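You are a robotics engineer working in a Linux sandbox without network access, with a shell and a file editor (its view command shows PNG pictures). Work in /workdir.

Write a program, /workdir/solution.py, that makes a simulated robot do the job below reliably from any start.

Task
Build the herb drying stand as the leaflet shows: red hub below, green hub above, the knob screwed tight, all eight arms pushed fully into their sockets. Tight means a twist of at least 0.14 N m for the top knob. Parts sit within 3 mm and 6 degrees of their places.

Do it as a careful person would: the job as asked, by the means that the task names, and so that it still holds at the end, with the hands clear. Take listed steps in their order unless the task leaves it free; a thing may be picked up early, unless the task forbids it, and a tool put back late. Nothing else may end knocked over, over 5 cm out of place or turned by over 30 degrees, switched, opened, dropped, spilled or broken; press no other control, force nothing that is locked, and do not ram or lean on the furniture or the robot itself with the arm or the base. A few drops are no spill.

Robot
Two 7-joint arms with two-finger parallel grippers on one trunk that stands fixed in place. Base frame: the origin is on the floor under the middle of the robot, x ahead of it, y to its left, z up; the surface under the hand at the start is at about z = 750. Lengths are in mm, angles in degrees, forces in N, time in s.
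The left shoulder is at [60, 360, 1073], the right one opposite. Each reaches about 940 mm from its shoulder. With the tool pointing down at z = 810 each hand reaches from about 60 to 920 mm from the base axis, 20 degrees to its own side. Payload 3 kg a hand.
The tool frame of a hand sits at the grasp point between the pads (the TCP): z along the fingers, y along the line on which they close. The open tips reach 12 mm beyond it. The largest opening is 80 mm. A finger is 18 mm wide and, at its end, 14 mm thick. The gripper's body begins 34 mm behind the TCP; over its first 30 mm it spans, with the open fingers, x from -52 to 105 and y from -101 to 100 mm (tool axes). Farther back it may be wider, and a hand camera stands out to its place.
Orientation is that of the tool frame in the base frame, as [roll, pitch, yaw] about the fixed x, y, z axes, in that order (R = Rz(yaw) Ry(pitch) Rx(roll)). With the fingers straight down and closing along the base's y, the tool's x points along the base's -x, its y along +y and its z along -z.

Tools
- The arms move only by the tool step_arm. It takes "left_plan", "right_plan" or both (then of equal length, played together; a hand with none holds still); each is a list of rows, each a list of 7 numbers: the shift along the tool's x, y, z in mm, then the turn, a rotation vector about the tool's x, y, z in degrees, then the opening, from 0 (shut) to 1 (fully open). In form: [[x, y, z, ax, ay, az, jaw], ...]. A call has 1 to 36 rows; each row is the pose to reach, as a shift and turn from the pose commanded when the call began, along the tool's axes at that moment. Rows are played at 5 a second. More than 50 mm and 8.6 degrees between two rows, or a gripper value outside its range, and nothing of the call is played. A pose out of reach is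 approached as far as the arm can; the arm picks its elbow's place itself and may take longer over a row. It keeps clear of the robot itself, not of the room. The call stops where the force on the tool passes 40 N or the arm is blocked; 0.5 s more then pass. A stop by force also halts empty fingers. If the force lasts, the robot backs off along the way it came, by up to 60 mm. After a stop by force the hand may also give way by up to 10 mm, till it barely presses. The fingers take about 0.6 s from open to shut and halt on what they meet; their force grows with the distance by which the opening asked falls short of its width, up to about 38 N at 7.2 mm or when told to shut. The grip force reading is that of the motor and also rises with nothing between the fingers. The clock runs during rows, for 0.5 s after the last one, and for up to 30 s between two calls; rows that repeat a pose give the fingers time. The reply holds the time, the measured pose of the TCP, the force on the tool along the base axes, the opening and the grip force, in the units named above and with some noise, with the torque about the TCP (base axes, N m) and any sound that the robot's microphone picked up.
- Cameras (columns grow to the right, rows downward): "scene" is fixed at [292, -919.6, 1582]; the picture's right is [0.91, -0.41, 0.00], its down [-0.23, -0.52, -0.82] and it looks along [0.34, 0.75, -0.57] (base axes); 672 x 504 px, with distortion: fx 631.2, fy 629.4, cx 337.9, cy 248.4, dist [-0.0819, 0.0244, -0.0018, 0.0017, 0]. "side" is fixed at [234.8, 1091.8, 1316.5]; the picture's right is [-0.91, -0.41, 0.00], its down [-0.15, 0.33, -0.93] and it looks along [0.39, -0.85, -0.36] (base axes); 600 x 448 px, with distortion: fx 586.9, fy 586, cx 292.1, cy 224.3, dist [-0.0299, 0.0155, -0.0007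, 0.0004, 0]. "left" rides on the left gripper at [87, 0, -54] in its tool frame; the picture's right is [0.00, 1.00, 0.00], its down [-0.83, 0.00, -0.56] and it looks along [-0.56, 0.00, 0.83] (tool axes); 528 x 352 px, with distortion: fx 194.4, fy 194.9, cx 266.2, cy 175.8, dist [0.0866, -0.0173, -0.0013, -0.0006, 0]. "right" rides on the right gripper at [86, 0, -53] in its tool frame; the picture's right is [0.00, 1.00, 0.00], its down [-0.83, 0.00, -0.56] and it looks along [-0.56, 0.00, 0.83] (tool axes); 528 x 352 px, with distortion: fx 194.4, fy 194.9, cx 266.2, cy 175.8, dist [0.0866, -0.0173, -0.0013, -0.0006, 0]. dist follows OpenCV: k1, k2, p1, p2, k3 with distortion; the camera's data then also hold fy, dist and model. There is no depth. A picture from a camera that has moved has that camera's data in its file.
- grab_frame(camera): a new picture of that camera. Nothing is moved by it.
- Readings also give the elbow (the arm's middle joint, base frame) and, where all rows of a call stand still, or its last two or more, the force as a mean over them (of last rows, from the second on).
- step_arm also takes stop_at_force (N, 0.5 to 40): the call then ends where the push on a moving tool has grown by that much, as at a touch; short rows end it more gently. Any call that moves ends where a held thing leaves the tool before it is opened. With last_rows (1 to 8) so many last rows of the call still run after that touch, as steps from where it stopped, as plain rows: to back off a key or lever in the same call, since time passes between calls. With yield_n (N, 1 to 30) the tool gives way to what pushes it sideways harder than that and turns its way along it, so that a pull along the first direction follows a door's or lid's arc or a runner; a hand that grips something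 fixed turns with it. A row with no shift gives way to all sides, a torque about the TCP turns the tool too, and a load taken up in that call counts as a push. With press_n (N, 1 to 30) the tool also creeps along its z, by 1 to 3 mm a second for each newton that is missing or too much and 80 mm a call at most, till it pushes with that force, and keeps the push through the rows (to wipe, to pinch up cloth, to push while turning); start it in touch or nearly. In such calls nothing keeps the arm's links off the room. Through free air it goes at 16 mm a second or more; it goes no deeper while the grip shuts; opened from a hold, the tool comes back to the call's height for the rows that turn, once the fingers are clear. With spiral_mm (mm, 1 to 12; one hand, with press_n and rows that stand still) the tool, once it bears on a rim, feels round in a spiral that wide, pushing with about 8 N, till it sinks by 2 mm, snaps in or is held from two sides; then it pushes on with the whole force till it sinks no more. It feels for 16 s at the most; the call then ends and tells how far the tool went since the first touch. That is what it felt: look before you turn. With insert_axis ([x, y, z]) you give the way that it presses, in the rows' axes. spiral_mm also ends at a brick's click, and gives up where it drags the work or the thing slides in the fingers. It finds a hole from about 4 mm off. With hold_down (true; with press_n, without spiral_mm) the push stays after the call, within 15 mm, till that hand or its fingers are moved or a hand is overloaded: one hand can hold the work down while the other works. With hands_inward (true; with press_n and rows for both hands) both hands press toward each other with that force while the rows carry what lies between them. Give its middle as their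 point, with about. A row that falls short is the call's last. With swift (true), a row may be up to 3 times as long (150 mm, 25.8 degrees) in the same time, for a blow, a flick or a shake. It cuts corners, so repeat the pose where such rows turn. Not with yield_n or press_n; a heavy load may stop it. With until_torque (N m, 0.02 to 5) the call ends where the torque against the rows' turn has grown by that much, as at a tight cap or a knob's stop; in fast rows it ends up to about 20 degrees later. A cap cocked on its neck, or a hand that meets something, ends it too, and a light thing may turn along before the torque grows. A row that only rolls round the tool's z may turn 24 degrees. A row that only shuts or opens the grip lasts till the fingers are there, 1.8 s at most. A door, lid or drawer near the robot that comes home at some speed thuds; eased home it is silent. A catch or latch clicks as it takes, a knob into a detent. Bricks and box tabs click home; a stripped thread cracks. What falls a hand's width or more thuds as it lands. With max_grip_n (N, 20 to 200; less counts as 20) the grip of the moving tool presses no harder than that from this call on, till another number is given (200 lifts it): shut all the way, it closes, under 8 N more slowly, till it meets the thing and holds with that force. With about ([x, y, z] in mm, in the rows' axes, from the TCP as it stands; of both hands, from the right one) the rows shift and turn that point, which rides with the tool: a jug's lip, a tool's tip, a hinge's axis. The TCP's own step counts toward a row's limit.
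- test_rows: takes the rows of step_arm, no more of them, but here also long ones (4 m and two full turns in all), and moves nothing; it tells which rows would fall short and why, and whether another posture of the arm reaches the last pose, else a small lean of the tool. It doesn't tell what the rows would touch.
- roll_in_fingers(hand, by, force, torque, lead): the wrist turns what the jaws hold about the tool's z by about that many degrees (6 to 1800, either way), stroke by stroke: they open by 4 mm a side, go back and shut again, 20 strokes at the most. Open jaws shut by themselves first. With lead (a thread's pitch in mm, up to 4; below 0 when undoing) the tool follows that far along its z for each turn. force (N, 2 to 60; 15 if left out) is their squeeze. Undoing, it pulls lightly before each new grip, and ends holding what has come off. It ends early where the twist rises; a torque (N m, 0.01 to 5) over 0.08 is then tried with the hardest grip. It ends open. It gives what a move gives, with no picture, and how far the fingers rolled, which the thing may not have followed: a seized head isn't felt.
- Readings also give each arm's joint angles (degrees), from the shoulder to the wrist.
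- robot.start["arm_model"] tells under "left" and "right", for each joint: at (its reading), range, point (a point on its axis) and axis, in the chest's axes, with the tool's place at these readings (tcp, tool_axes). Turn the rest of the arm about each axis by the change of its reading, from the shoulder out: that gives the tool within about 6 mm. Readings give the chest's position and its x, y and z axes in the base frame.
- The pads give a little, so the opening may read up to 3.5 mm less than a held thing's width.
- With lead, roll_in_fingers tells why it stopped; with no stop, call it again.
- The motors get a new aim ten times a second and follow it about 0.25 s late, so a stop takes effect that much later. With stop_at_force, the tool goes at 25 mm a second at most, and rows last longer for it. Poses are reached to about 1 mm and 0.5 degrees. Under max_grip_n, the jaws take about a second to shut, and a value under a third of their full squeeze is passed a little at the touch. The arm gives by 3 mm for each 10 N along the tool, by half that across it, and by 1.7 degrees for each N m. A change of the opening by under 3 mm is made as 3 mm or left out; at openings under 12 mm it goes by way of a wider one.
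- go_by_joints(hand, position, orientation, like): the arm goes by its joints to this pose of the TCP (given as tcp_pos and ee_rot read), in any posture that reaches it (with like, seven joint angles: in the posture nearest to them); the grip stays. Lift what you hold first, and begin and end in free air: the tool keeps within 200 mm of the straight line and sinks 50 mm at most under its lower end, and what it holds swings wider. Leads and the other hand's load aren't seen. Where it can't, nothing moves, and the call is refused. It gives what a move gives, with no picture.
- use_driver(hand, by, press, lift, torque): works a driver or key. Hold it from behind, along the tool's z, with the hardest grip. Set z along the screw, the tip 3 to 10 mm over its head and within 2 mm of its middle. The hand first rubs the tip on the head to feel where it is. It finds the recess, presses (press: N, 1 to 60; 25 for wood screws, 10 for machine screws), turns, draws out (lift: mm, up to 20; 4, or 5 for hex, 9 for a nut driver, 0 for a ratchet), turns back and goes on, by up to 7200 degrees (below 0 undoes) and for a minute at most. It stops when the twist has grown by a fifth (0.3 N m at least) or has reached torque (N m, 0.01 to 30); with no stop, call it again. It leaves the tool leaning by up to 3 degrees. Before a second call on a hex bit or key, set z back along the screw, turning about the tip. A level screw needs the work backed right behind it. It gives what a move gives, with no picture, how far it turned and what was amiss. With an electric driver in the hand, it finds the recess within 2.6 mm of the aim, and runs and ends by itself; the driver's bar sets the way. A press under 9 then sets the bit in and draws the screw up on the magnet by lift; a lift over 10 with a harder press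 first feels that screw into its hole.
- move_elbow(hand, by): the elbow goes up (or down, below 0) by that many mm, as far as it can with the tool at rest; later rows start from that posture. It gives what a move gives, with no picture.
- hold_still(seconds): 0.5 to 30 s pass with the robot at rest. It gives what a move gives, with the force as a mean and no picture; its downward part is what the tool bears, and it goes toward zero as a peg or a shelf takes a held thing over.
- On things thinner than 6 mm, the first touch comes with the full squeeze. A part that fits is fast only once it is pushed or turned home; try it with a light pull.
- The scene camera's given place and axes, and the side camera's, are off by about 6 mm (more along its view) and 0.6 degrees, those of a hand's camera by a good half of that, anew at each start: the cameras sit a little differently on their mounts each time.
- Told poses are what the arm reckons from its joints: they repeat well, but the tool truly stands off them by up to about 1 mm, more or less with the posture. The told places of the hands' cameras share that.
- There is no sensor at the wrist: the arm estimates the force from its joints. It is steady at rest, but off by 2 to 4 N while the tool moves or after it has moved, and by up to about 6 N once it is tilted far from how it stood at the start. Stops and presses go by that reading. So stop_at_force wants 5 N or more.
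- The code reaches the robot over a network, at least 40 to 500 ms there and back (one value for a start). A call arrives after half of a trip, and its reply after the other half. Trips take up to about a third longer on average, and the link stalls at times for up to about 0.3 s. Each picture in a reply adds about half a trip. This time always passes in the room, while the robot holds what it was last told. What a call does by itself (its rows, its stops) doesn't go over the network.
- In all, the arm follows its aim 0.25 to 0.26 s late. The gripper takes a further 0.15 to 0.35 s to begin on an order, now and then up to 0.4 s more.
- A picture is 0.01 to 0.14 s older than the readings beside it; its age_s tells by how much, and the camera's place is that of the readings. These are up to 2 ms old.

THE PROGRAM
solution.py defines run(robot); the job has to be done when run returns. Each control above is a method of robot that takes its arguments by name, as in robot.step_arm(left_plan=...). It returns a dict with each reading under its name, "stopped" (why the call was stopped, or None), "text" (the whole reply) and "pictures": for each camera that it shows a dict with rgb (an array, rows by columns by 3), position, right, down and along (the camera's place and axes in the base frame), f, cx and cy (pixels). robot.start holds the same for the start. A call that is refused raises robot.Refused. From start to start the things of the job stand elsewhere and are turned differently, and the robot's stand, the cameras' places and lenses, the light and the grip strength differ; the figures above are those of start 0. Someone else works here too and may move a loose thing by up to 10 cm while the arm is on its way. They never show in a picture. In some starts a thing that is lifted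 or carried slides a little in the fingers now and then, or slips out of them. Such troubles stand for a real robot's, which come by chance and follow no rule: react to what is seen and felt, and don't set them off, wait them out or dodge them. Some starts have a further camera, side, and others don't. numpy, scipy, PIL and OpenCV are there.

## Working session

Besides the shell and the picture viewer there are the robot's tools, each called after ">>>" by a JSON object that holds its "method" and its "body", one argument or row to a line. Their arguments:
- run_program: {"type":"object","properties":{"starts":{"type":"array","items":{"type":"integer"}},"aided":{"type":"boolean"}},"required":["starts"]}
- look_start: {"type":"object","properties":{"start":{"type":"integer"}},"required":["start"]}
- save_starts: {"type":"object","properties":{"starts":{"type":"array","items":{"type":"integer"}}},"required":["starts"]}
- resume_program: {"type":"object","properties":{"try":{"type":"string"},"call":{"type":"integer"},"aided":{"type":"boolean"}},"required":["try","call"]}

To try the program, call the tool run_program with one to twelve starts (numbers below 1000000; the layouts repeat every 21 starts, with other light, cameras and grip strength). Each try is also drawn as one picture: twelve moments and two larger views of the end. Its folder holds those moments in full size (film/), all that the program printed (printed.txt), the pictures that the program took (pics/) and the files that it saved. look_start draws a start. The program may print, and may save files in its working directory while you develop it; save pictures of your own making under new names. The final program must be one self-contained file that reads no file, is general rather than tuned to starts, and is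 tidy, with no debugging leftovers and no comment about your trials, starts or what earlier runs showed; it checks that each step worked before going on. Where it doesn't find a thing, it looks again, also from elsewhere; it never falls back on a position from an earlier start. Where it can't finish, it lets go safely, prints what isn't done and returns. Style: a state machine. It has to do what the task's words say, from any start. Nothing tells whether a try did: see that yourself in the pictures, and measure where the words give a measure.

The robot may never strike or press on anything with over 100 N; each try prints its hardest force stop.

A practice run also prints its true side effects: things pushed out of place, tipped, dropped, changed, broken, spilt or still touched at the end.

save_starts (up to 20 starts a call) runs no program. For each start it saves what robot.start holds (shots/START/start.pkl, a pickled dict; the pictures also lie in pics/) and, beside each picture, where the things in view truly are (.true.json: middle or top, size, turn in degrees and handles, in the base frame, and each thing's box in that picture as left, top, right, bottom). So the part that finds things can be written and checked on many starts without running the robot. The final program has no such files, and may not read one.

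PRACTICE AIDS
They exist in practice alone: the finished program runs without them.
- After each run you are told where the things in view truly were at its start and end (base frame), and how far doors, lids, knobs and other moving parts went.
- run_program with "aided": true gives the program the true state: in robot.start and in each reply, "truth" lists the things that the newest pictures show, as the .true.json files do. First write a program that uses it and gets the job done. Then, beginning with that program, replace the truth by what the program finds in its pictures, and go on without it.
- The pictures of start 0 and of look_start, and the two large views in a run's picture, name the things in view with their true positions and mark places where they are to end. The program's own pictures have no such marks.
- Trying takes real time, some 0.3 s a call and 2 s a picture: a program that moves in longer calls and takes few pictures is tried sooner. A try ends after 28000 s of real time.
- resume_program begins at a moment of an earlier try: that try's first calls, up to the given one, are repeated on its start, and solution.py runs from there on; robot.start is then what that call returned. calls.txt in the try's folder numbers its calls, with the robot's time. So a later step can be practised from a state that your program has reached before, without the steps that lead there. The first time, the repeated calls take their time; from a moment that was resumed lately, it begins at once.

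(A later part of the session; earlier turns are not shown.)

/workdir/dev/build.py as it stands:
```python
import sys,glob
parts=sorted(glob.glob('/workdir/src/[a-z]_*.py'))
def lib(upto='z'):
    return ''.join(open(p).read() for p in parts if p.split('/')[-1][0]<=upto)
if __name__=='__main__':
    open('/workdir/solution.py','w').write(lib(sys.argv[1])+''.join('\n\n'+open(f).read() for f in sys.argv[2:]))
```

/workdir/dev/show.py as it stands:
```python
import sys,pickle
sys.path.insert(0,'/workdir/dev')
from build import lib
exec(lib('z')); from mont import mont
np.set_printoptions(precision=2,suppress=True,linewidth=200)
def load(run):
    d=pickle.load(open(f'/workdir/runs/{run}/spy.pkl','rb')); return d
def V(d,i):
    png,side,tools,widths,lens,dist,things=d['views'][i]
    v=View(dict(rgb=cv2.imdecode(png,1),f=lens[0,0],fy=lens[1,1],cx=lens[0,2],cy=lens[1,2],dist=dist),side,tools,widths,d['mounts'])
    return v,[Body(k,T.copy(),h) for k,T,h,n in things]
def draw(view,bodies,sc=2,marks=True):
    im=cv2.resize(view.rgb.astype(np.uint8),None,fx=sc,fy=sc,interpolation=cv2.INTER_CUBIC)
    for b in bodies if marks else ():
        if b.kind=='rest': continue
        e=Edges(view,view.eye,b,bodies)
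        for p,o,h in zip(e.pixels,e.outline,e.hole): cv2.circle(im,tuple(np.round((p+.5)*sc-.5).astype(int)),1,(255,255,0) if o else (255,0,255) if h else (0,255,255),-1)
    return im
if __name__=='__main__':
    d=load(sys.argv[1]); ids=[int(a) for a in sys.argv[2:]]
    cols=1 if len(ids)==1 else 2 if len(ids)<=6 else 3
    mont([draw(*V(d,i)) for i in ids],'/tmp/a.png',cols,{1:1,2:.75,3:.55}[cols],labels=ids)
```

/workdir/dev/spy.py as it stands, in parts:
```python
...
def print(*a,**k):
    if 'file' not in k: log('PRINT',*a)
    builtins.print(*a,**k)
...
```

>>> {"method": "run_program", "body": {
  "starts": [35,37,38,39,41,42,23,24,26,28,15,30]
}}

```text
start 35: the program ran to its end; ended at 1942 s after 704 calls; force stops 0; side effects: none; picture: runs/032_start35/film.png
truly, at the start (base frame, mm): herb stand post middle [850.0, 241.0, 782.0], turned 161.0 degrees; hub spacer middle [649.0, 7.0, 774.0], turned 171.0 degrees; drying arm middle [770.0, 245.0, 773.0], turned 0.0 degrees; drying arm middle [724.0, 245.0, 773.0], turned 0.0 degrees; drying arm middle [678.0, 245.0, 773.0], turned 0.0 degrees; drying arm middle [632.0, 245.0, 773.0], turned 0.0 degrees; red hub middle [877.0, -150.0, 772.0], turned 158.0 degrees; drying arm middle [770.0, -245.0, 773.0], turned 0.0 degrees; drying arm middle [724.0, -245.0, 773.0], turned 0.0 degrees; drying arm middle [678.0, -245.0, 773.0], turned 0.0 degrees; drying arm middle [632.0, -245.0, 773.0], turned 0.0 degrees; green hub middle [851.0, -286.0, 772.0], turned -124.0 degrees; top knob middle [750.0, -103.0, 775.0], turned 180.0 degrees; herb stand work board middle [740.0, 0.0, 765.0], turned -90.0 degrees; herb stand foot middle [790.0, 0.0, 773.0], turned -90.0 degrees
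truly, at the end (base frame, mm): herb stand post middle [754.0, -14.0, 876.0], turned -110.0 degrees; hub spacer middle [755.0, -14.0, 933.0], turned 145.0 degrees; drying arm middle [784.0, 64.0, 917.0], turned -26.0 degrees; drying arm middle [676.0, 16.0, 917.0], turned 64.0 degrees; drying arm middle [829.0, 21.0, 973.0], turned -40.0 degrees; drying arm middle [719.0, 62.0, 973.0], turned 50.0 degrees; red hub middle [754.0, -14.0, 905.0], turned 159.0 degrees; drying arm middle [832.0, -44.0, 917.0], turned 69.0 degrees; drying arm middle [724.0, -92.0, 917.0], turned -26.0 degrees; drying arm middle [788.0, -90.0, 974.0], turned 8.0 degrees; drying arm middle [678.0, -49.0, 974.0], turned -104.0 degrees; green hub middle [754.0, -14.0, 961.0], turned -110.0 degrees; top knob middle [754.0, -14.0, 990.0], turned -28.0 degrees
post: in place
red: in place
spacer: in place
green: in place
knob: in place
knob: tight
fetch: the right hand was held up lifting the arm: stopped in row 4 (right hand): the held thing left the tool; the commanded pose is now the measured one
fetch: the fingers shut to 22 mm on the arm
fetch: the fingers shut to 22 mm on the arm
fetch: the fingers shut to 22 mm on the arm
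red arm 1: in place
red arm 2: in place
red arm 3: in place
red arm 4: in place
green arm 1: in place
green arm 2: in place
green arm 3: in place
green arm 4: in place
The stand is built.

start 37: the program ran to its end; ended at 1746 s after 684 calls; force stops 0; side effects: none; picture: runs/032_start37/film.png
truly, at the start (base frame, mm): herb stand post middle [850.0, 141.0, 782.0], turned 159.0 degrees; hub spacer middle [627.0, -41.0, 774.0], turned 92.0 degrees; drying arm middle [770.0, 145.0, 773.0], turned 0.0 degrees; drying arm middle [724.0, 145.0, 773.0], turned 0.0 degrees; drying arm middle [678.0, 145.0, 773.0], turned 0.0 degrees; drying arm middle [632.0, 145.0, 773.0], turned 0.0 degrees; red hub middle [838.0, -250.0, 772.0], turned -45.0 degrees; drying arm middle [770.0, -345.0, 773.0], turned 0.0 degrees; drying arm middle [724.0, -345.0, 773.0], turned 0.0 degrees; drying arm middle [678.0, -345.0, 773.0], turned 0.0 degrees; drying arm middle [632.0, -345.0, 773.0], turned 0.0 degrees; green hub middle [866.0, -404.0, 772.0], turned 57.0 degrees; top knob middle [682.0, -60.0, 775.0], turned 159.0 degrees; herb stand work board middle [740.0, -100.0, 765.0], turned -90.0 degrees; herb stand foot middle [790.0, -100.0, 773.0], turned -90.0 degrees
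truly, at the end (base frame, mm): herb stand post middle [754.0, -114.0, 876.0], turned -108.0 degrees; hub spacer middle [754.0, -115.0, 933.0], turned 118.0 degrees; drying arm middle [778.0, -35.0, 918.0], turned -9.0 degrees; drying arm middle [828.0, -76.0, 973.0], turned -52.0 degrees; drying arm middle [674.0, -91.0, 917.0], turned -111.0 degrees; drying arm middle [716.0, -40.0, 973.0], turned 53.0 degrees; red hub middle [754.0, -114.0, 905.0], turned -16.0 degrees; drying arm middle [834.0, -138.0, 917.0], turned 69.0 degrees; drying arm middle [731.0, -194.0, 917.0], turned -28.0 degrees; drying arm middle [792.0, -188.0, 973.0], turned 2.0 degrees; drying arm middle [680.0, -153.0, 974.0], turned -77.0 degrees; green hub middle [754.0, -114.0, 961.0], turned 72.0 degrees; top knob middle [754.0, -114.0, 990.0], turned -49.0 degrees
truly, parts that move: kitchen scale tare button slides from 0 (shut) to 2 (open) mm: -0 at the start, -0 to -0 on the way, -0 at the end
post: in place
red: in place
spacer: in place
green: in place
knob: in place
knob: tight
red arm 1: in place
red arm 2: in place
red arm 3: in place
put_in: the red arm 4 does not go in
put_in: the red arm 1 could not be put in as it was held
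red arm 4: in place
green arm 1: in place
green arm 2: in place
green arm 3: in place
green arm 4: in place
The stand is built.

start 38: the program ran to its end; ended at 1711 s after 606 calls; force stops 0; side effects: none; picture: runs/032_start38/film.png
truly, at the start (base frame, mm): herb stand post middle [850.0, 241.0, 782.0], turned 161.0 degrees; hub spacer middle [673.0, 58.0, 774.0], turned 105.0 degrees; drying arm middle [770.0, 245.0, 773.0], turned 0.0 degrees; drying arm middle [724.0, 245.0, 773.0], turned 0.0 degrees; drying arm middle [678.0, 245.0, 773.0], turned 0.0 degrees; drying arm middle [632.0, 245.0, 773.0], turned 0.0 degrees; red hub middle [881.0, -142.0, 772.0], turned -113.0 degrees; drying arm middle [770.0, -245.0, 773.0], turned 0.0 degrees; drying arm middle [724.0, -245.0, 773.0], turned 0.0 degrees; drying arm middle [678.0, -245.0, 773.0], turned 0.0 degrees; drying arm middle [632.0, -245.0, 773.0], turned 0.0 degrees; green hub middle [839.0, -357.0, 772.0], turned -96.0 degrees; top knob middle [774.0, -118.0, 775.0], turned -139.0 degrees; herb stand work board middle [740.0, 0.0, 765.0], turned -90.0 degrees; herb stand foot middle [790.0, 0.0, 773.0], turned -90.0 degrees
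truly, at the end (base frame, mm): herb stand post middle [753.0, -14.0, 876.0], turned -109.0 degrees; hub spacer middle [752.0, -13.0, 933.0], turned 130.0 degrees; drying arm middle [780.0, 65.0, 917.0], turned -15.0 degrees; drying arm middle [674.0, 14.0, 917.0], turned 66.0 degrees; drying arm middle [828.0, 22.0, 973.0], turned -39.0 degrees; drying arm middle [717.0, 61.0, 973.0], turned 47.0 degrees; red hub middle [752.0, -14.0, 905.0], turned -109.0 degrees; drying arm middle [831.0, -41.0, 917.0], turned 66.0 degrees; drying arm middle [725.0, -92.0, 917.0], turned -24.0 degrees; drying arm middle [788.0, -89.0, 974.0], turned 9.0 degrees; drying arm middle [678.0, -50.0, 974.0], turned -80.0 degrees; green hub middle [753.0, -14.0, 961.0], turned -109.0 degrees; top knob middle [753.0, -14.0, 990.0], turned 12.0 degrees
truly, parts that move: kitchen scale tare button slides from 0 (shut) to 2 (open) mm: -0 at the start, -0 to -0 on the way, -0 at the end
post: in place
red: in place
spacer: in place
green: in place
knob: in place
knob: tight
red arm 1: in place
red arm 2: in place
red arm 3: in place
red arm 4: in place
green arm 1: in place
green arm 2: in place
green arm 3: in place
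green arm 4: in place
The stand is built.

start 39: the program ran to its end; ended at 1537 s after 619 calls; force stops 0; side effects: none; picture: runs/032_start39/film.png
truly, at the start (base frame, mm): herb stand post middle [850.0, 191.0, 782.0], turned 158.0 degrees; hub spacer middle [610.0, -62.0, 774.0], turned -38.0 degrees; drying arm middle [770.0, 195.0, 773.0], turned 0.0 degrees; drying arm middle [724.0, 195.0, 773.0], turned 0.0 degrees; drying arm middle [678.0, 195.0, 773.0], turned 0.0 degrees; drying arm middle [632.0, 195.0, 773.0], turned 0.0 degrees; red hub middle [881.0, -191.0, 772.0], turned -96.0 degrees; drying arm middle [770.0, -295.0, 773.0], turned 0.0 degrees; drying arm middle [724.0, -295.0, 773.0], turned 0.0 degrees; drying arm middle [678.0, -295.0, 773.0], turned 0.0 degrees; drying arm middle [632.0, -295.0, 773.0], turned 0.0 degrees; green hub middle [867.0, -416.0, 772.0], turned -130.0 degrees; top knob middle [667.0, -117.0, 775.0], turned -145.0 degrees; herb stand work board middle [740.0, -50.0, 765.0], turned -90.0 degrees; herb stand foot middle [790.0, -50.0, 773.0], turned -90.0 degrees
truly, at the end (base frame, mm): herb stand post middle [751.0, -52.0, 876.0], turned -108.0 degrees; hub spacer middle [751.0, -51.0, 933.0], turned -27.0 degrees; drying arm middle [778.0, 28.0, 917.0], turned -14.0 degrees; drying arm middle [673.0, -25.0, 917.0], turned 67.0 degrees; drying arm middle [825.0, -14.0, 974.0], turned -46.0 degrees; drying arm middle [714.0, 22.0, 974.0], turned 46.0 degrees; red hub middle [752.0, -51.0, 905.0], turned -108.0 degrees; drying arm middle [831.0, -78.0, 917.0], turned 67.0 degrees; drying arm middle [725.0, -130.0, 917.0], turned -23.0 degrees; drying arm middle [789.0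, -126.0, 974.0], turned 7.0 degrees; drying arm middle [677.0, -90.0, 973.0], turned -84.0 degrees; green hub middle [751.0, -52.0, 961.0], turned -108.0 degrees; top knob middle [751.0, -52.0, 990.0], turned -51.0 degrees
truly, parts that move: kitchen scale tare button slides from 0 (shut) to 2 (open) mm: -0 at the start, -0 to -0 on the way, -0 at the end
post: in place
red: in place
spacer: in place
green: in place
knob: in place
knob: tight
red arm 1: in place
red arm 2: in place
red arm 3: in place
red arm 4: in place
green arm 1: in place
green arm 2: in place
green arm 3: in place
green arm 4: in place
The stand is built.

start 41: the program ran to its end; ended at 1639 s after 639 calls; force stops 0; side effects: none; picture: runs/032_start41/film.png
truly, at the start (base frame, mm): herb stand post middle [850.0, 241.0, 782.0], turned 157.0 degrees; hub spacer middle [643.0, -15.0, 774.0], turned 65.0 degrees; drying arm middle [770.0, 245.0, 773.0], turned 0.0 degrees; drying arm middle [724.0, 245.0, 773.0], turned 0.0 degrees; drying arm middle [678.0, 245.0, 773.0], turned 0.0 degrees; drying arm middle [632.0, 245.0, 773.0], turned 0.0 degrees; red hub middle [878.0, -159.0, 772.0], turned -162.0 degrees; drying arm middle [770.0, -245.0, 773.0], turned 0.0 degrees; drying arm middle [724.0, -245.0, 773.0], turned 0.0 degrees; drying arm middle [678.0, -245.0, 773.0], turned 0.0 degrees; drying arm middle [632.0, -245.0, 773.0], turned 0.0 degrees; green hub middle [859.0, -318.0, 772.0], turned -13.0 degrees; top knob middle [640.0, -112.0, 775.0], turned 54.0 degrees; herb stand work board middle [740.0, 0.0, 765.0], turned -90.0 degrees; herb stand foot middle [790.0, 0.0, 773.0], turned -90.0 degrees
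truly, at the end (base frame, mm): herb stand post middle [754.0, -13.0, 876.0], turned -109.0 degrees; hub spacer middle [754.0, -14.0, 933.0], turned 77.0 degrees; drying arm middle [781.0, 66.0, 917.0], turned -13.0 degrees; drying arm middle [676.0, 14.0, 917.0], turned 67.0 degrees; drying arm middle [829.0, 24.0, 973.0], turned -38.0 degrees; drying arm middle [718.0, 62.0, 973.0], turned 48.0 degrees; red hub middle [755.0, -13.0, 905.0], turned -109.0 degrees; drying arm middle [833.0, -40.0, 917.0], turned 67.0 degrees; drying arm middle [728.0, -92.0, 917.0], turned -30.0 degrees; drying arm middle [791.0, -88.0, 974.0], turned 6.0 degrees; drying arm middle [680.0, -50.0, 973.0], turned -90.0 degrees; green hub middle [754.0, -13.0, 961.0], turned -19.0 degrees; top knob middle [754.0, -13.0, 990.0], turned -160.0 degrees
truly, parts that move: kitchen scale tare button slides from 0 (shut) to 2 (open) mm: -0 at the start, -0 to -0 on the way, -0 at the end
put_in: the foot and the post are not clearly seen together
put_in: the foot and the post are not clearly seen together
post: in place
red: in place
spacer: in place
green: in place
knob: in place
knob: tight
red arm 1: in place
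red arm 2: in place
red arm 3: in place
red arm 4: in place
green arm 1: in place
green arm 2: in place
green arm 3: in place
green arm 4: in place
The stand is built.

start 42: the program ran to its end; ended at 1741 s after 622 calls; force stops 0; side effects: none; picture: runs/032_start42/film.png
truly, at the start (base frame, mm): herb stand post middle [850.0, 291.0, 782.0], turned 158.0 degrees; hub spacer middle [606.0, 18.0, 774.0], turned -37.0 degrees; drying arm middle [770.0, 295.0, 773.0], turned 0.0 degrees; drying arm middle [724.0, 295.0, 773.0], turned 0.0 degrees; drying arm middle [678.0, 295.0, 773.0], turned 0.0 degrees; drying arm middle [632.0, 295.0, 773.0], turned 0.0 degrees; red hub middle [878.0, -111.0, 772.0], turned 135.0 degrees; drying arm middle [770.0, -195.0, 773.0], turned 0.0 degrees; drying arm middle [724.0, -195.0, 773.0], turned 0.0 degrees; drying arm middle [678.0, -195.0, 773.0], turned 0.0 degrees; drying arm middle [632.0, -195.0, 773.0], turned 0.0 degrees; green hub middle [874.0, -289.0, 772.0], turned -46.0 degrees; top knob middle [660.0, -70.0, 775.0], turned -78.0 degrees; herb stand work board middle [740.0, 50.0, 765.0], turned -90.0 degrees
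truly, at the end (base frame, mm): herb stand post middle [752.0, 51.0, 876.0], turned 24.0 degrees; hub spacer middle [751.0, 51.0, 933.0], turned -11.0 degrees; drying arm middle [828.0, 84.0, 917.0], turned -62.0 degrees; drying arm middle [719.0, 127.0, 917.0], turned 28.0 degrees; drying arm middle [782.0, 128.0, 974.0], turned -2.0 degrees; drying arm middle [674.0, 81.0, 974.0], turned 87.0 degrees; red hub middle [752.0, 51.0, 905.0], turned -157.0 degrees; drying arm middle [785.0, -26.0, 918.0], turned 16.0 degrees; drying arm middle [675.0, 18.0, 917.0], turned -62.0 degrees; drying arm middle [721.0, -27.0, 974.0], turned -40.0 degrees; drying arm middle [829.0, 20.0, 973.0], turned 43.0 degrees; green hub middle [752.0, 51.0, 961.0], turned -67.0 degrees; top knob middle [752.0, 51.0, 990.0], turned 83.0 degrees
truly, parts that move: kitchen scale tare button slides from 0 (shut) to 2 (open) mm: -0 at the start, -0 to -0 on the way, -0 at the end
post: in place
red: in place
spacer: in place
green: in place
knob: in place
knob: tight
red arm 1: in place
red arm 2: in place
red arm 3: in place
red arm 4: in place
green arm 1: in place
green arm 2: in place
green arm 3: in place
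green arm 4: in place
The stand is built.

start 23: the program ran to its end; ended at 1489 s after 600 calls; force stops 0; side effects: none; picture: runs/032_start23/film.png
truly, at the start (base frame, mm): herb stand post middle [850.0, 191.0, 782.0], turned 160.0 degrees; hub spacer middle [624.0, 5.0, 774.0], turned -104.0 degrees; drying arm middle [770.0, 195.0, 773.0], turned 0.0 degrees; drying arm middle [724.0, 195.0, 773.0], turned 0.0 degrees; drying arm middle [678.0, 195.0, 773.0], turned 0.0 degrees; drying arm middle [632.0, 195.0, 773.0], turned 0.0 degrees; red hub middle [860.0, -181.0, 772.0], turned 141.0 degrees; drying arm middle [770.0, -295.0, 773.0], turned 0.0 degrees; drying arm middle [724.0, -295.0, 773.0], turned 0.0 degrees; drying arm middle [678.0, -295.0, 773.0], turned 0.0 degrees; drying arm middle [632.0, -295.0, 773.0], turned 0.0 degrees; green hub middle [870.0, -326.0, 772.0], turned 2.0 degrees; top knob middle [678.0, -87.0, 775.0], turned 136.0 degrees; herb stand work board middle [740.0, -50.0, 765.0], turned -90.0 degrees; herb stand foot middle [790.0, -50.0, 773.0], turned -90.0 degrees
truly, at the end (base frame, mm): herb stand post middle [752.0, -50.0, 876.0], turned -108.0 degrees; hub spacer middle [752.0, -50.0, 933.0], turned -76.0 degrees; drying arm middle [777.0, 30.0, 917.0], turned -13.0 degrees; drying arm middle [673.0, -24.0, 917.0], turned 68.0 degrees; drying arm middle [826.0, -12.0, 973.0], turned -37.0 degrees; drying arm middle [714.0, 24.0, 973.0], turned 53.0 degrees; red hub middle [752.0, -50.0, 905.0], turned 162.0 degrees; drying arm middle [831.0, -75.0, 917.0], turned 68.0 degrees; drying arm middle [727.0, -129.0, 917.0], turned -22.0 degrees; drying arm middle [790.0, -124.0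, 973.0], turned 2.0 degrees; drying arm middle [678.0, -88.0, 974.0], turned -81.0 degrees; green hub middle [752.0, -50.0, 961.0], turned -18.0 degrees; top knob middle [752.0, -50.0, 990.0], turned -60.0 degrees
truly, parts that move: kitchen scale tare button slides from 0 (shut) to 2 (open) mm: -0 at the start, -0 to -0 on the way, -0 at the end
post: in place
red: in place
spacer: in place
green: in place
knob: in place
knob: tight
red arm 1: in place
red arm 2: in place
red arm 3: in place
red arm 4: in place
green arm 1: in place
green arm 2: in place
green arm 3: in place
green arm 4: in place
The stand is built.

start 24: the program ran to its end; ended at 1516 s after 612 calls; force stops 0; side effects: none; picture: runs/032_start24/film.png
truly, at the start (base frame, mm): herb stand post middle [850.0, 141.0, 782.0], turned 158.0 degrees; hub spacer middle [612.0, -74.0, 774.0], turned 168.0 degrees; drying arm middle [770.0, 145.0, 773.0], turned 0.0 degrees; drying arm middle [724.0, 145.0, 773.0], turned 0.0 degrees; drying arm middle [678.0, 145.0, 773.0], turned 0.0 degrees; drying arm middle [632.0, 145.0, 773.0], turned 0.0 degrees; red hub middle [838.0, -250.0, 772.0], turned -45.0 degrees; drying arm middle [770.0, -345.0, 773.0], turned 0.0 degrees; drying arm middle [724.0, -345.0, 773.0], turned 0.0 degrees; drying arm middle [678.0, -345.0, 773.0], turned 0.0 degrees; drying arm middle [632.0, -345.0, 773.0], turned 0.0 degrees; green hub middle [884.0, -424.0, 772.0], turned -106.0 degrees; top knob middle [667.0, -154.0, 775.0], turned -166.0 degrees; herb stand work board middle [740.0, -100.0, 765.0], turned -90.0 degrees; herb stand foot middle [790.0, -100.0, 773.0], turned -90.0 degrees
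truly, at the end (base frame, mm): herb stand post middle [752.0, -101.0, 876.0], turned -108.0 degrees; hub spacer middle [752.0, -101.0, 933.0], turned -170.0 degrees; drying arm middle [779.0, -22.0, 917.0], turned -14.0 degrees; drying arm middle [826.0, -63.0, 973.0], turned -37.0 degrees; drying arm middle [673.0, -74.0, 917.0], turned 67.0 degrees; drying arm middle [714.0, -27.0, 973.0], turned 53.0 degrees; red hub middle [752.0, -101.0, 905.0], turned -18.0 degrees; drying arm middle [831.0, -127.0, 917.0], turned 67.0 degrees; drying arm middle [726.0, -180.0, 917.0], turned -23.0 degrees; drying arm middle [790.0, -175.0, 974.0], turned 7.0 degrees; drying arm middle [678.0, -139.0, 974.0], turned -82.0 degrees; green hub middle [752.0, -101.0, 961.0], turned -108.0 degrees; top knob middle [752.0, -101.0, 990.0], turned -31.0 degrees
post: in place
red: in place
spacer: in place
green: in place
knob: in place
knob: tight
red arm 1: in place
red arm 2: in place
red arm 3: in place
red arm 4: in place
green arm 1: in place
green arm 2: in place
green arm 3: in place
green arm 4: in place
The stand is built.

start 26: the program ran to its end; ended at 3174 s after 577 calls; force stops 0; side effects: none; picture: runs/032_start26/film.png
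truly, at the start (base frame, mm): herb stand post middle [850.0, 91.0, 782.0], turned 157.0 degrees; hub spacer middle [616.0, -152.0, 774.0], turned 54.0 degrees; drying arm middle [770.0, 95.0, 773.0], turned 0.0 degrees; drying arm middle [724.0, 95.0, 773.0], turned 0.0 degrees; drying arm middle [678.0, 95.0, 773.0], turned 0.0 degrees; drying arm middle [632.0, 95.0, 773.0], turned 0.0 degrees; red hub middle [838.0, -300.0, 772.0], turned -45.0 degrees; drying arm middle [770.0, -395.0, 773.0], turned 0.0 degrees; drying arm middle [724.0, -395.0, 773.0], turned 0.0 degrees; drying arm middle [678.0, -395.0, 773.0], turned 0.0 degrees; drying arm middle [632.0, -395.0, 773.0], turned 0.0 degrees; green hub middle [908.0, -440.0, 767.0], turned 16.0 degrees; top knob middle [679.0, -287.0, 775.0], turned 159.0 degrees
truly, at the end (base frame, mm): herb stand post middle [850.0, 91.0, 782.0], turned 104.0 degrees; hub spacer middle [616.0, -152.0, 774.0], turned 54.0 degrees; drying arm middle [770.0, 95.0, 773.0], turned 0.0 degrees; drying arm middle [724.0, 95.0, 773.0], turned 0.0 degrees; drying arm middle [678.0, 95.0, 773.0], turned 0.0 degrees; drying arm middle [632.0, 95.0, 773.0], turned 0.0 degrees; red hub middle [838.0, -300.0, 772.0], turned -45.0 degrees; drying arm middle [770.0, -395.0, 773.0], turned 0.0 degrees; drying arm middle [724.0, -395.0, 773.0], turned 0.0 degrees; drying arm middle [678.0, -395.0, 773.0], turned 0.0 degrees; drying arm middle [632.0, -395.0, 773.0], turned 0.0 degrees; green hub middle [636.0, -48.0, 772.0], turned 0.0 degrees; top knob middle [679.0, -287.0, 775.0], turned 159.0 degrees
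truly, parts that move: kitchen scale tare button slides from 0 (shut) to 2 (open) mm: -0 at the start, -0 to -0 on the way, -0 at the end
fetch: the post is not to be found
fetch: the post is not to be found
fetch: the post is not to be found
fetch: the post is not to be found
fetch: the post is not to be found
fetch: the post is not to be found
fetch: the post is not to be found
fetch: the post is not to be found
fetch: the post is not to be found
Not done: post, red, spacer, green, knob, red arm 1, red arm 2, red arm 3, red arm 4, green arm 1, green arm 2, green arm 3, green arm 4, tightening the knob

start 28: the program ran to its end; ended at 1648 s after 640 calls; force stops 0; side effects: none; picture: runs/032_start28/film.png
truly, at the start (base frame, mm): herb stand post middle [850.0, 291.0, 782.0], turned 155.0 degrees; hub spacer middle [638.0, 70.0, 774.0], turned -172.0 degrees; drying arm middle [770.0, 295.0, 773.0], turned 0.0 degrees; drying arm middle [724.0, 295.0, 773.0], turned 0.0 degrees; drying arm middle [678.0, 295.0, 773.0], turned 0.0 degrees; drying arm middle [632.0, 295.0, 773.0], turned 0.0 degrees; red hub middle [658.0, -23.0, 772.0], turned 117.0 degrees; drying arm middle [770.0, -195.0, 773.0], turned 0.0 degrees; drying arm middle [724.0, -195.0, 773.0], turned 0.0 degrees; drying arm middle [678.0, -195.0, 773.0], turned 0.0 degrees; drying arm middle [632.0, -195.0, 773.0], turned 0.0 degrees; green hub middle [837.0, -295.0, 772.0], turned 29.0 degrees; top knob middle [908.0, 85.0, 766.0], turned 142.0 degrees; herb stand work board middle [740.0, 50.0, 765.0], turned -90.0 degrees
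truly, at the end (base frame, mm): herb stand post middle [753.0, 51.0, 876.0], turned 24.0 degrees; hub spacer middle [752.0, 51.0, 933.0], turned -177.0 degrees; drying arm middle [829.0, 85.0, 917.0], turned -61.0 degrees; drying arm middle [719.0, 127.0, 917.0], turned 29.0 degrees; drying arm middle [783.0, 128.0, 974.0], turned -12.0 degrees; drying arm middle [675.0, 80.0, 973.0], turned 91.0 degrees; red hub middle [753.0, 51.0, 905.0], turned 114.0 degrees; drying arm middle [787.0, -25.0, 917.0], turned 20.0 degrees; drying arm middle [677.0, 16.0, 917.0], turned -61.0 degrees; drying arm middle [831.0, 21.0, 973.0], turned 58.0 degrees; drying arm middle [723.0, -27.0, 974.0], turned -41.0 degrees; green hub middle [753.0, 51.0, 961.0], turned 24.0 degrees; top knob middle [753.0, 51.0, 990.0], turned -22.0 degrees
truly, parts that move: kitchen scale tare button slides from 0 (shut) to 2 (open) mm: -0 at the start, -0 to -0 on the way, -0 at the end
post: in place
red: in place
spacer: in place
green: in place
knob: in place
knob: tight
red arm 1: in place
red arm 2: in place
red arm 3: in place
red arm 4: in place
green arm 1: in place
fetch: the left hand was held up lifting the arm: stopped in row 4 (left hand): the held thing left the tool; the commanded pose is now the measured one
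green arm 2: in place
green arm 3: in place
green arm 4: in place
The stand is built.

start 15: the program ran to its end; ended at 1707 s after 695 calls; force stops 0; side effects: none; picture: runs/032_start15/film.png
truly, at the start (base frame, mm): herb stand post middle [850.0, 141.0, 782.0], turned 157.0 degrees; hub spacer middle [648.0, -136.0, 774.0], turned -112.0 degrees; drying arm middle [770.0, 145.0, 773.0], turned 0.0 degrees; drying arm middle [724.0, 145.0, 773.0], turned 0.0 degrees; drying arm middle [678.0, 145.0, 773.0], turned 0.0 degrees; drying arm middle [632.0, 145.0, 773.0], turned 0.0 degrees; red hub middle [838.0, -250.0, 772.0], turned -45.0 degrees; drying arm middle [770.0, -345.0, 773.0], turned 0.0 degrees; drying arm middle [724.0, -345.0, 773.0], turned 0.0 degrees; drying arm middle [678.0, -345.0, 773.0], turned 0.0 degrees; drying arm middle [632.0, -345.0, 773.0], turned 0.0 degrees; green hub middle [911.0, -418.0, 765.0], turned 80.0 degrees; top knob middle [691.0, -231.0, 775.0], turned 174.0 degrees; herb stand work board middle [740.0, -100.0, 765.0], turned -90.0 degrees
truly, at the end (base frame, mm): herb stand post middle [753.0, -100.0, 876.0], turned -107.0 degrees; hub spacer middle [753.0, -99.0, 933.0], turned 130.0 degrees; drying arm middle [778.0, -21.0, 918.0], turned -8.0 degrees; drying arm middle [714.0, -26.0, 973.0], turned 39.0 degrees; drying arm middle [673.0, -75.0, 917.0], turned 68.0 degrees; drying arm middle [826.0, -61.0, 974.0], turned -44.0 degrees; red hub middle [753.0, -100.0, 905.0], turned -17.0 degrees; drying arm middle [832.0, -125.0, 917.0], turned 68.0 degrees; drying arm middle [728.0, -179.0, 917.0], turned -22.0 degrees; drying arm middle [792.0, -173.0, 973.0], turned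 -4.0 degrees; drying arm middle [680.0, -139.0, 974.0], turned -81.0 degrees; green hub middle [753.0, -100.0, 961.0], turned 73.0 degrees; top knob middle [753.0, -100.0, 990.0], turned -18.0 degrees
truly, parts that move: kitchen scale tare button slides from 0 (shut) to 2 (open) mm: -0 at the start, -0 to -0 on the way, -0 at the end
post: in place
red: in place
put_in: the spacer does not go in
spacer: in place
green: in place
knob: in place
knob: tight
red arm 1: in place
red arm 2: in place
red arm 3: in place
red arm 4: in place
put_in: the green arm 1 could not be put in as it was held
green arm 1: in place
green arm 2: in place
green arm 3: in place
green arm 4: in place
The stand is built.

start 30: the program ran to its end; ended at 1593 s after 607 calls; force stops 0; side effects: none; picture: runs/032_start30/film.png
truly, at the start (base frame, mm): herb stand post middle [850.0, 191.0, 782.0], turned 159.0 degrees; hub spacer middle [643.0, -23.0, 774.0], turned 6.0 degrees; drying arm middle [770.0, 195.0, 773.0], turned 0.0 degrees; drying arm middle [724.0, 195.0, 773.0], turned 0.0 degrees; drying arm middle [678.0, 195.0, 773.0], turned 0.0 degrees; drying arm middle [632.0, 195.0, 773.0], turned 0.0 degrees; red hub middle [838.0, -200.0, 772.0], turned -45.0 degrees; drying arm middle [770.0, -295.0, 773.0], turned 0.0 degrees; drying arm middle [724.0, -295.0, 773.0], turned 0.0 degrees; drying arm middle [678.0, -295.0, 773.0], turned 0.0 degrees; drying arm middle [632.0, -295.0, 773.0], turned 0.0 degrees; green hub middle [889.0, -356.0, 772.0], turned -25.0 degrees; top knob middle [691.0, -141.0, 775.0], turned -64.0 degrees; herb stand work board middle [740.0, -50.0, 765.0], turned -90.0 degrees; herb stand foot middle [790.0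, -50.0, 773.0], turned -90.0 degrees
truly, at the end (base frame, mm): herb stand post middle [751.0, -51.0, 876.0], turned -108.0 degrees; hub spacer middle [752.0, -51.0, 933.0], turned 18.0 degrees; drying arm middle [777.0, 28.0, 917.0], turned -13.0 degrees; drying arm middle [672.0, -25.0, 917.0], turned 67.0 degrees; drying arm middle [825.0, -13.0, 973.0], turned -37.0 degrees; drying arm middle [713.0, 23.0, 973.0], turned 50.0 degrees; red hub middle [752.0, -51.0, 905.0], turned -18.0 degrees; drying arm middle [831.0, -77.0, 917.0], turned 61.0 degrees; drying arm middle [726.0, -130.0, 918.0], turned -26.0 degrees; drying arm middle [789.0, -125.0, 973.0], turned 4.0 degrees; drying arm middle [677.0, -90.0, 973.0], turned -88.0 degrees; green hub middle [751.0, -51.0, 961.0], turned -18.0 degrees; top knob middle [751.0, -51.0, 990.0], turned 26.0 degrees
truly, parts that move: kitchen scale tare button slides from 0 (shut) to 2 (open) mm: -0 at the start, -0 to -0 on the way, -0 at the end
post: in place
red: in place
spacer: in place
green: in place
knob: in place
knob: tight
red arm 1: in place
red arm 2: in place
red arm 3: in place
red arm 4: in place
put_in: the green arm 1 is not seen in its place
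green arm 2: in place
green arm 3: in place
green arm 4: in place
The stand is built.
```

```bash
cd /workdir; grep -n "==\|stock\|PRINT\|located\|measure post\|mount" runs/032_start26/log.txt | cut -c1-420 | head -50
```

```text
1:[   0|   0.0|c0|v-1] == survey post
5:[ 207|  21.8|c11|v2] stock [('foot', 786, -150, 769), ('red', 834, -301, 772), ('green', 905, -441, 764), ('spacer', 611, -152, 774), ('knob', 675, -286, 776), ('post', 850, 10, 782), ('arm', 673, -395, 773), ('arm', 766, -395, 773), ('arm', 627, -395, 773), ('arm', 719, -395, 773), ('arm', 765, 95, 773), ('arm', 717, 104, 765), ('arm', 622, 103, 765), ('arm', 670, 103, 765)]
6:[ 207|  21.8|c11|v2] == learn_cameras post
12:[ 312|  83.7|c22|v7] mount right [-1.33 -0.69 -0.35  0.52 -0.47  0.33]
13:[ 318|  83.7|c22|v7] == learn_cameras post
19:[ 407| 126.8|c35|v12] mount left [ 1.88 -1.86 -0.3  -0.18  0.56 -0.3 ]
20:[ 415| 126.8|c35|v12] == place_foot post
23:[ 439| 145.3|c40|v13]   located foot [ 789.48 -150.23  769.11] [ 0.   -0.01  1.  ]
28:[ 457| 165.1|c50|v15] == gather post
33:[ 479| 172.6|c53|v16]   located green [ 908.84 -440.37  767.48] [ 0.29 -0.01  0.96]
38:[ 524| 208.2|c67|v18] == fetch post
40:[ 543| 218.7|c72|v19]   measure post [19] 0.18 [264] [ 2.6   2.99 -0.12 -4.33 -0.15  1.12]
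42:[ 578| 234.0|c78|v20] stock [('foot', 752, -152, 769), ('red', 838, -302, 771), ('green', 636, -48, 776), ('spacer', 615, -153, 773), ('knob', 679, -289, 776), ('arm', 677, -398, 773), ('arm', 770, -396, 773), ('arm', 631, -397, 773), ('arm', 724, -397, 773), ('arm', 770, 97, 772), ('arm', 723, 101, 766), ('arm', 628, 101, 766), ('arm', 675, 102, 765)]
44:[ 592| 240.6|c80|v21] stock [('foot', 752, -152, 769), ('red', 838, -302, 771), ('green', 636, -48, 776), ('spacer', 615, -153, 773), ('knob', 679, -289, 776), ('arm', 677, -398, 773), ('arm', 770, -396, 773), ('arm', 631, -397, 773), ('arm', 724, -397, 773), ('arm', 770, 97, 772), ('arm', 723, 101, 766), ('arm', 628, 101, 766), ('arm', 675, 102, 765)]
46:[ 600| 245.0|c82|v22] stock [('foot', 752, -152, 769), ('red', 838, -302, 771), ('green', 636, -48, 776), ('spacer', 615, -153, 773), ('knob', 679, -289, 776), ('arm', 677, -398, 773), ('arm', 770, -396, 773), ('arm', 631, -397, 773), ('arm', 724, -397, 773), ('arm', 770, 97, 772), ('arm', 723, 101, 766), ('arm', 628, 101, 766), ('arm', 675, 102, 765)]
47:[ 731| 245.0|c82|v22] stock [('foot', 752, -152, 769), ('red', 840, -300, 772), ('green', 637, -47, 772), ('spacer', 615, -152, 774), ('knob', 678, -286, 776), ('post', 638, -351, 782), ('arm', 771, -395, 773), ('arm', 725, -395, 773), ('arm', 676, -394, 773), ('arm', 859, 17, 773)]
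49:[ 752| 277.9|c84|v23]   measure post [23] 0.20 [263] [-1.97 -3.98 -0.05 -6.82 -0.08 -0.21]
51:[ 783| 286.8|c86|v24] stock [('foot', 752, -152, 769), ('red', 840, -300, 772), ('green', 637, -47, 772), ('spacer', 615, -152, 774), ('knob', 678, -286, 776), ('arm', 771, -395, 773), ('arm', 725, -395, 773), ('arm', 676, -394, 773), ('arm', 859, 17, 773), ('arm', 770, 97, 772), ('arm', 723, 101, 766), ('arm', 628, 101, 766), ('arm', 675, 102, 765)]
53:[ 796| 292.3|c88|v25] stock [('foot', 752, -152, 769), ('red', 840, -300, 772), ('green', 637, -47, 772), ('spacer', 615, -152, 774), ('knob', 678, -286, 776), ('arm', 771, -395, 773), ('arm', 725, -395, 773), ('arm', 676, -394, 773), ('arm', 859, 17, 773), ('arm', 770, 97, 772), ('arm', 723, 101, 766), ('arm', 628, 101, 766), ('arm', 675, 102, 765)]
55:[ 817| 299.8|c91|v26] stock [('foot', 752, -152, 769), ('red', 840, -300, 772), ('green', 637, -47, 772), ('spacer', 615, -152, 774), ('knob', 678, -286, 776), ('arm', 771, -395, 773), ('arm', 725, -395, 773), ('arm', 676, -394, 773), ('arm', 859, 17, 773), ('arm', 770, 97, 772), ('arm', 723, 101, 766), ('arm', 628, 101, 766), ('arm', 675, 102, 765)]
56:[ 966| 299.8|c91|v26] stock [('foot', 752, -152, 769), ('red', 838, -301, 772), ('green', 638, -46, 772), ('spacer', 617, -150, 774), ('knob', 676, -285, 776), ('arm', 771, -394, 773), ('arm', 632, -392, 773), ('arm', 725, -393, 773), ('arm', 678, -393, 773), ('arm', 857, 17, 773)]
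58:[ 989| 333.5|c94|v27] stock [('foot', 752, -152, 769), ('red', 838, -301, 772), ('green', 638, -46, 772), ('spacer', 617, -150, 774), ('knob', 676, -285, 776), ('arm', 771, -394, 773), ('arm', 632, -392, 773), ('arm', 725, -393, 773), ('arm', 678, -393, 773), ('arm', 857, 17, 773), ('arm', 770, 97, 772), ('arm', 723, 101, 766), ('arm', 628, 101, 766)]
60:[1000| 338.9|c96|v28] stock [('foot', 752, -152, 769), ('red', 838, -301, 772), ('green', 638, -46, 772), ('spacer', 617, -150, 774), ('knob', 676, -285, 776), ('arm', 771, -394, 773), ('arm', 632, -392, 773), ('arm', 725, -393, 773), ('arm', 678, -393, 773), ('arm', 857, 17, 773), ('arm', 770, 97, 772), ('arm', 723, 101, 766), ('arm', 628, 101, 766)]
62:[1011| 343.4|c98|v29] stock [('foot', 752, -152, 769), ('red', 838, -301, 772), ('green', 638, -46, 772), ('spacer', 617, -150, 774), ('knob', 676, -285, 776), ('arm', 771, -394, 773), ('arm', 632, -392, 773), ('arm', 725, -393, 773), ('arm', 678, -393, 773), ('arm', 857, 17, 773), ('arm', 770, 97, 772), ('arm', 723, 101, 766), ('arm', 628, 101, 766)]
63:[1175| 343.4|c98|v29] stock [('foot', 752, -152, 769), ('red', 836, -299, 772), ('green', 635, -46, 772), ('spacer', 618, -147, 774), ('knob', 680, -284, 776), ('arm', 632, -394, 773), ('arm', 724, -395, 773), ('arm', 678, -394, 773), ('arm', 771, -395, 773), ('arm', 858, 24, 773)]
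65:[1198| 376.9|c100|v30] stock [('foot', 752, -152, 769), ('red', 836, -299, 772), ('green', 635, -46, 772), ('spacer', 618, -147, 774), ('knob', 680, -284, 776), ('arm', 632, -394, 773), ('arm', 724, -395, 773), ('arm', 678, -394, 773), ('arm', 771, -395, 773), ('arm', 858, 24, 773), ('arm', 770, 97, 772), ('arm', 723, 101, 766), ('arm', 628, 101, 766)]
67:[1209| 382.5|c102|v31] stock [('foot', 752, -152, 769), ('red', 836, -299, 772), ('green', 635, -46, 772), ('spacer', 618, -147, 774), ('knob', 680, -284, 776), ('arm', 632, -394, 773), ('arm', 724, -395, 773), ('arm', 678, -394, 773), ('arm', 771, -395, 773), ('arm', 858, 24, 773), ('arm', 770, 97, 772), ('arm', 723, 101, 766), ('arm', 628, 101, 766)]
69:[1220| 387.9|c104|v32] stock [('foot', 752, -152, 769), ('red', 836, -299, 772), ('green', 635, -46, 772), ('spacer', 618, -147, 774), ('knob', 680, -284, 776), ('arm', 632, -394, 773), ('arm', 724, -395, 773), ('arm', 678, -394, 773), ('arm', 771, -395, 773), ('arm', 858, 24, 773), ('arm', 770, 97, 772), ('arm', 723, 101, 766), ('arm', 628, 101, 766)]
70:[1300| 387.9|c104|v32] stock [('foot', 752, -152, 769), ('red', 837, -300, 772), ('green', 636, -47, 772), ('spacer', 617, -150, 774), ('knob', 678, -285, 776), ('arm', 632, -394, 773), ('arm', 771, -395, 773), ('arm', 725, -394, 773), ('arm', 678, -394, 773), ('arm', 858, 17, 773)]
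72:[1311| 420.1|c106|v33] stock [('foot', 752, -152, 769), ('red', 837, -300, 772), ('green', 636, -47, 772), ('spacer', 617, -150, 774), ('knob', 678, -285, 776), ('arm', 632, -394, 773), ('arm', 771, -395, 773), ('arm', 725, -394, 773), ('arm', 678, -394, 773), ('arm', 858, 17, 773), ('arm', 770, 97, 772), ('arm', 723, 101, 766), ('arm', 628, 101, 766)]
74:[1316| 424.5|c108|v34] stock [('foot', 752, -152, 769), ('red', 837, -300, 772), ('green', 636, -47, 772), ('spacer', 617, -150, 774), ('knob', 678, -285, 776), ('arm', 632, -394, 773), ('arm', 771, -395, 773), ('arm', 725, -394, 773), ('arm', 678, -394, 773), ('arm', 858, 17, 773), ('arm', 770, 97, 772), ('arm', 723, 101, 766), ('arm', 628, 101, 766)]
76:[1320| 428.6|c110|v35] stock [('foot', 752, -152, 769), ('red', 837, -300, 772), ('green', 636, -47, 772), ('spacer', 617, -150, 774), ('knob', 678, -285, 776), ('arm', 632, -394, 773), ('arm', 771, -395, 773), ('arm', 725, -394, 773), ('arm', 678, -394, 773), ('arm', 858, 17, 773), ('arm', 770, 97, 772), ('arm', 723, 101, 766), ('arm', 628, 101, 766)]
77:[1348| 428.6|c110|v35] stock [('foot', 752, -152, 769), ('red', 836, -301, 772), ('green', 636, -47, 772), ('spacer', 615, -150, 774), ('knob', 677, -286, 776), ('arm', 633, -393, 773), ('arm', 725, -394, 773), ('arm', 771, -395, 773), ('arm', 679, -393, 773), ('arm', 857, 18, 773)]
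79:[1359| 459.2|c112|v36] stock [('foot', 752, -152, 769), ('red', 836, -301, 772), ('green', 636, -47, 772), ('spacer', 615, -150, 774), ('knob', 677, -286, 776), ('arm', 633, -393, 773), ('arm', 725, -394, 773), ('arm', 771, -395, 773), ('arm', 679, -393, 773), ('arm', 857, 18, 773), ('arm', 770, 97, 772), ('arm', 723, 101, 766), ('arm', 628, 101, 766)]
81:[1363| 463.9|c114|v37] stock [('foot', 752, -152, 769), ('red', 836, -301, 772), ('green', 636, -47, 772), ('spacer', 615, -150, 774), ('knob', 677, -286, 776), ('arm', 633, -393, 773), ('arm', 725, -394, 773), ('arm', 771, -395, 773), ('arm', 679, -393, 773), ('arm', 857, 18, 773), ('arm', 770, 97, 772), ('arm', 723, 101, 766), ('arm', 628, 101, 766)]
83:[1367| 467.8|c116|v38] stock [('foot', 752, -152, 769), ('red', 836, -301, 772), ('green', 636, -47, 772), ('spacer', 615, -150, 774), ('knob', 677, -286, 776), ('arm', 633, -393, 773), ('arm', 725, -394, 773), ('arm', 771, -395, 773), ('arm', 679, -393, 773), ('arm', 857, 18, 773), ('arm', 770, 97, 772), ('arm', 723, 101, 766), ('arm', 628, 101, 766)]
84:[1395| 467.8|c116|v38] stock [('foot', 752, -152, 769), ('red', 839, -300, 772), ('green', 636, -47, 772), ('spacer', 615, -149, 774), ('knob', 678, -285, 776), ('arm', 770, -395, 773), ('arm', 630, -394, 773), ('arm', 677, -394, 773), ('arm', 723, -394, 773), ('arm', 860, 21, 773)]
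85:[1395| 467.8|c116|v38] PRINT fetch: the post is not to be found
86:[1395| 467.8|c116|v38] == recover post
98:[1420| 515.9|c124|v42] stock [('foot', 751, -152, 769), ('red', 839, -300, 772), ('green', 636, -47, 772), ('spacer', 615, -149, 774), ('knob', 678, -285, 776), ('arm', 770, -395, 773), ('arm', 630, -394, 773), ('arm', 677, -394, 773), ('arm', 723, -394, 773), ('arm', 860, 21, 773), ('arm', 770, 97, 772), ('arm', 723, 101, 766), ('arm', 628, 101, 766)]
100:[1426| 520.4|c126|v43] stock [('foot', 751, -152, 769), ('red', 839, -300, 772), ('green', 636, -47, 772), ('spacer', 615, -149, 774), ('knob', 678, -285, 776), ('arm', 770, -395, 773), ('arm', 630, -394, 773), ('arm', 677, -394, 773), ('arm', 723, -394, 773), ('arm', 860, 21, 773), ('arm', 770, 97, 772), ('arm', 723, 101, 766), ('arm', 628, 101, 766)]
102:[1433| 525.6|c128|v44] stock [('foot', 751, -152, 769), ('red', 839, -300, 772), ('green', 636, -47, 772), ('spacer', 615, -149, 774), ('knob', 678, -285, 776), ('arm', 770, -395, 773), ('arm', 630, -394, 773), ('arm', 677, -394, 773), ('arm', 723, -394, 773), ('arm', 860, 21, 773), ('arm', 770, 97, 772), ('arm', 723, 101, 766), ('arm', 628, 101, 766)]
103:[1520| 525.6|c128|v44] stock [('foot', 751, -152, 769), ('red', 837, -303, 772), ('green', 636, -48, 772), ('spacer', 618, -151, 774), ('knob', 678, -288, 776), ('arm', 771, -395, 773), ('arm', 632, -394, 773), ('arm', 724, -395, 773), ('arm', 678, -394, 773), ('arm', 859, 16, 773)]
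104:[1520| 525.6|c128|v44] == fetch post
106:[1537| 557.9|c130|v45] stock [('foot', 751, -152, 769), ('red', 837, -303, 772), ('green', 636, -48, 772), ('spacer', 618, -151, 774), ('knob', 678, -288, 776), ('arm', 771, -395, 773), ('arm', 632, -394, 773), ('arm', 724, -395, 773), ('arm', 678, -394, 773), ('arm', 859, 16, 773), ('arm', 770, 97, 772), ('arm', 723, 101, 766), ('arm', 628, 101, 766)]
108:[1552| 562.4|c132|v46] stock [('foot', 751, -152, 769), ('red', 837, -303, 772), ('green', 636, -48, 772), ('spacer', 618, -151, 774), ('knob', 678, -288, 776), ('arm', 771, -395, 773), ('arm', 632, -394, 773), ('arm', 724, -395, 773), ('arm', 678, -394, 773), ('arm', 859, 16, 773), ('arm', 770, 97, 772), ('arm', 723, 101, 766), ('arm', 628, 101, 766)]
110:[1565| 566.8|c134|v47] stock [('foot', 751, -152, 769), ('red', 837, -303, 772), ('green', 636, -48, 772), ('spacer', 618, -151, 774), ('knob', 678, -288, 776), ('arm', 771, -395, 773), ('arm', 632, -394, 773), ('arm', 724, -395, 773), ('arm', 678, -394, 773), ('arm', 859, 16, 773), ('arm', 770, 97, 772), ('arm', 723, 101, 766), ('arm', 628, 101, 766)]
111:[1725| 566.8|c134|v47] stock [('foot', 751, -152, 769), ('red', 839, -302, 772), ('green', 636, -49, 772), ('spacer', 615, -153, 774), ('knob', 676, -287, 776), ('arm', 631, -395, 773), ('arm', 724, -396, 773), ('arm', 770, -397, 773), ('arm', 677, -396, 773), ('arm', 859, 19, 773)]
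113:[1747| 599.1|c136|v48] stock [('foot', 751, -152, 769), ('red', 839, -302, 772), ('green', 636, -49, 772), ('spacer', 615, -153, 774), ('knob', 676, -287, 776), ('arm', 631, -395, 773), ('arm', 724, -396, 773), ('arm', 770, -397, 773), ('arm', 677, -396, 773), ('arm', 859, 19, 773), ('arm', 770, 97, 772), ('arm', 723, 101, 766), ('arm', 628, 101, 766)]
115:[1762| 605.0|c138|v49] stock [('foot', 751, -152, 769), ('red', 839, -302, 772), ('green', 636, -49, 772), ('spacer', 615, -153, 774), ('knob', 676, -287, 776), ('arm', 631, -395, 773), ('arm', 724, -396, 773), ('arm', 770, -397, 773), ('arm', 677, -396, 773), ('arm', 859, 19, 773), ('arm', 770, 97, 772), ('arm', 723, 101, 766), ('arm', 628, 101, 766)]
```

```bash
cd /workdir/dev && OMP_NUM_THREADS=1 python3 show.py 032_start26 0 1 19 20 21 24; sed -n 2,4p ../runs/032_start26/log.txt; sed -n 39,45p ../runs/032_start26/log.txt | cut -c1-120; python3 - <<'EOF'
import pickle
d=pickle.load(open('/workdir/runs/032_start26/spy.pkl','rb'))
for c,n,j in d['states'][:6]:
    j=pickle.loads(j); print(n,j['board'][0][:3,3],j['board'][0][0,1],j['board'][1])
EOF
```

```text
[  10|   4.5|c1|v-1]   vantage left n6 far265 rise83 head90 lean31 1.1s
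[  16|  14.6|c6|v0]   vantage right n6 far278 rise88 head-61 lean32 1.5s
[  20|  19.0|c9|v1]   vantage right n6 far252 rise86 head-78 lean27 2.2s
[ 538| 212.1|c69|v18]   vantage left n6 far157 rise67 head-147 lean24 12.3s
[ 543| 218.7|c72|v19]   measure post [19] 0.18 [264] [ 2.6   2.99 -0.12 -4.33 -0.15  1.12]
[ 561| 226.9|c74|v19]   vantage right n6 far270 rise81 head-168 lean30 3.1s
[ 578| 234.0|c78|v20] stock [('foot', 752, -152, 769), ('red', 838, -302, 771), ('green', 636, -48, 776), ('spacer', 615
[ 583| 234.0|c78|v20]   vantage right n6 far293 rise84 head15 lean26 4.6s
[ 592| 240.6|c80|v21] stock [('foot', 752, -152, 769), ('red', 838, -302, 771), ('green', 636, -48, 776), ('spacer', 615
[ 595| 240.6|c80|v21]   vantage right n6 far266 rise87 head-81 lean29 2.7s
survey [700.   0. 759.] 0.0 [200. 450.]
learn_cameras [ 735. -227.  759.] 0.0 [150.39   345.2089]
learn_cameras [ 740. -226.  759.] 0.0 [151.4  347.34]
place_foot [ 741. -244.  759.] 0.0 [150.39 329.16]
gather [ 741. -244.  759.] 0.0 [150.39 329.16]
fetch [ 741. -244.  759.] 0.0 [150.39 329.16]
```

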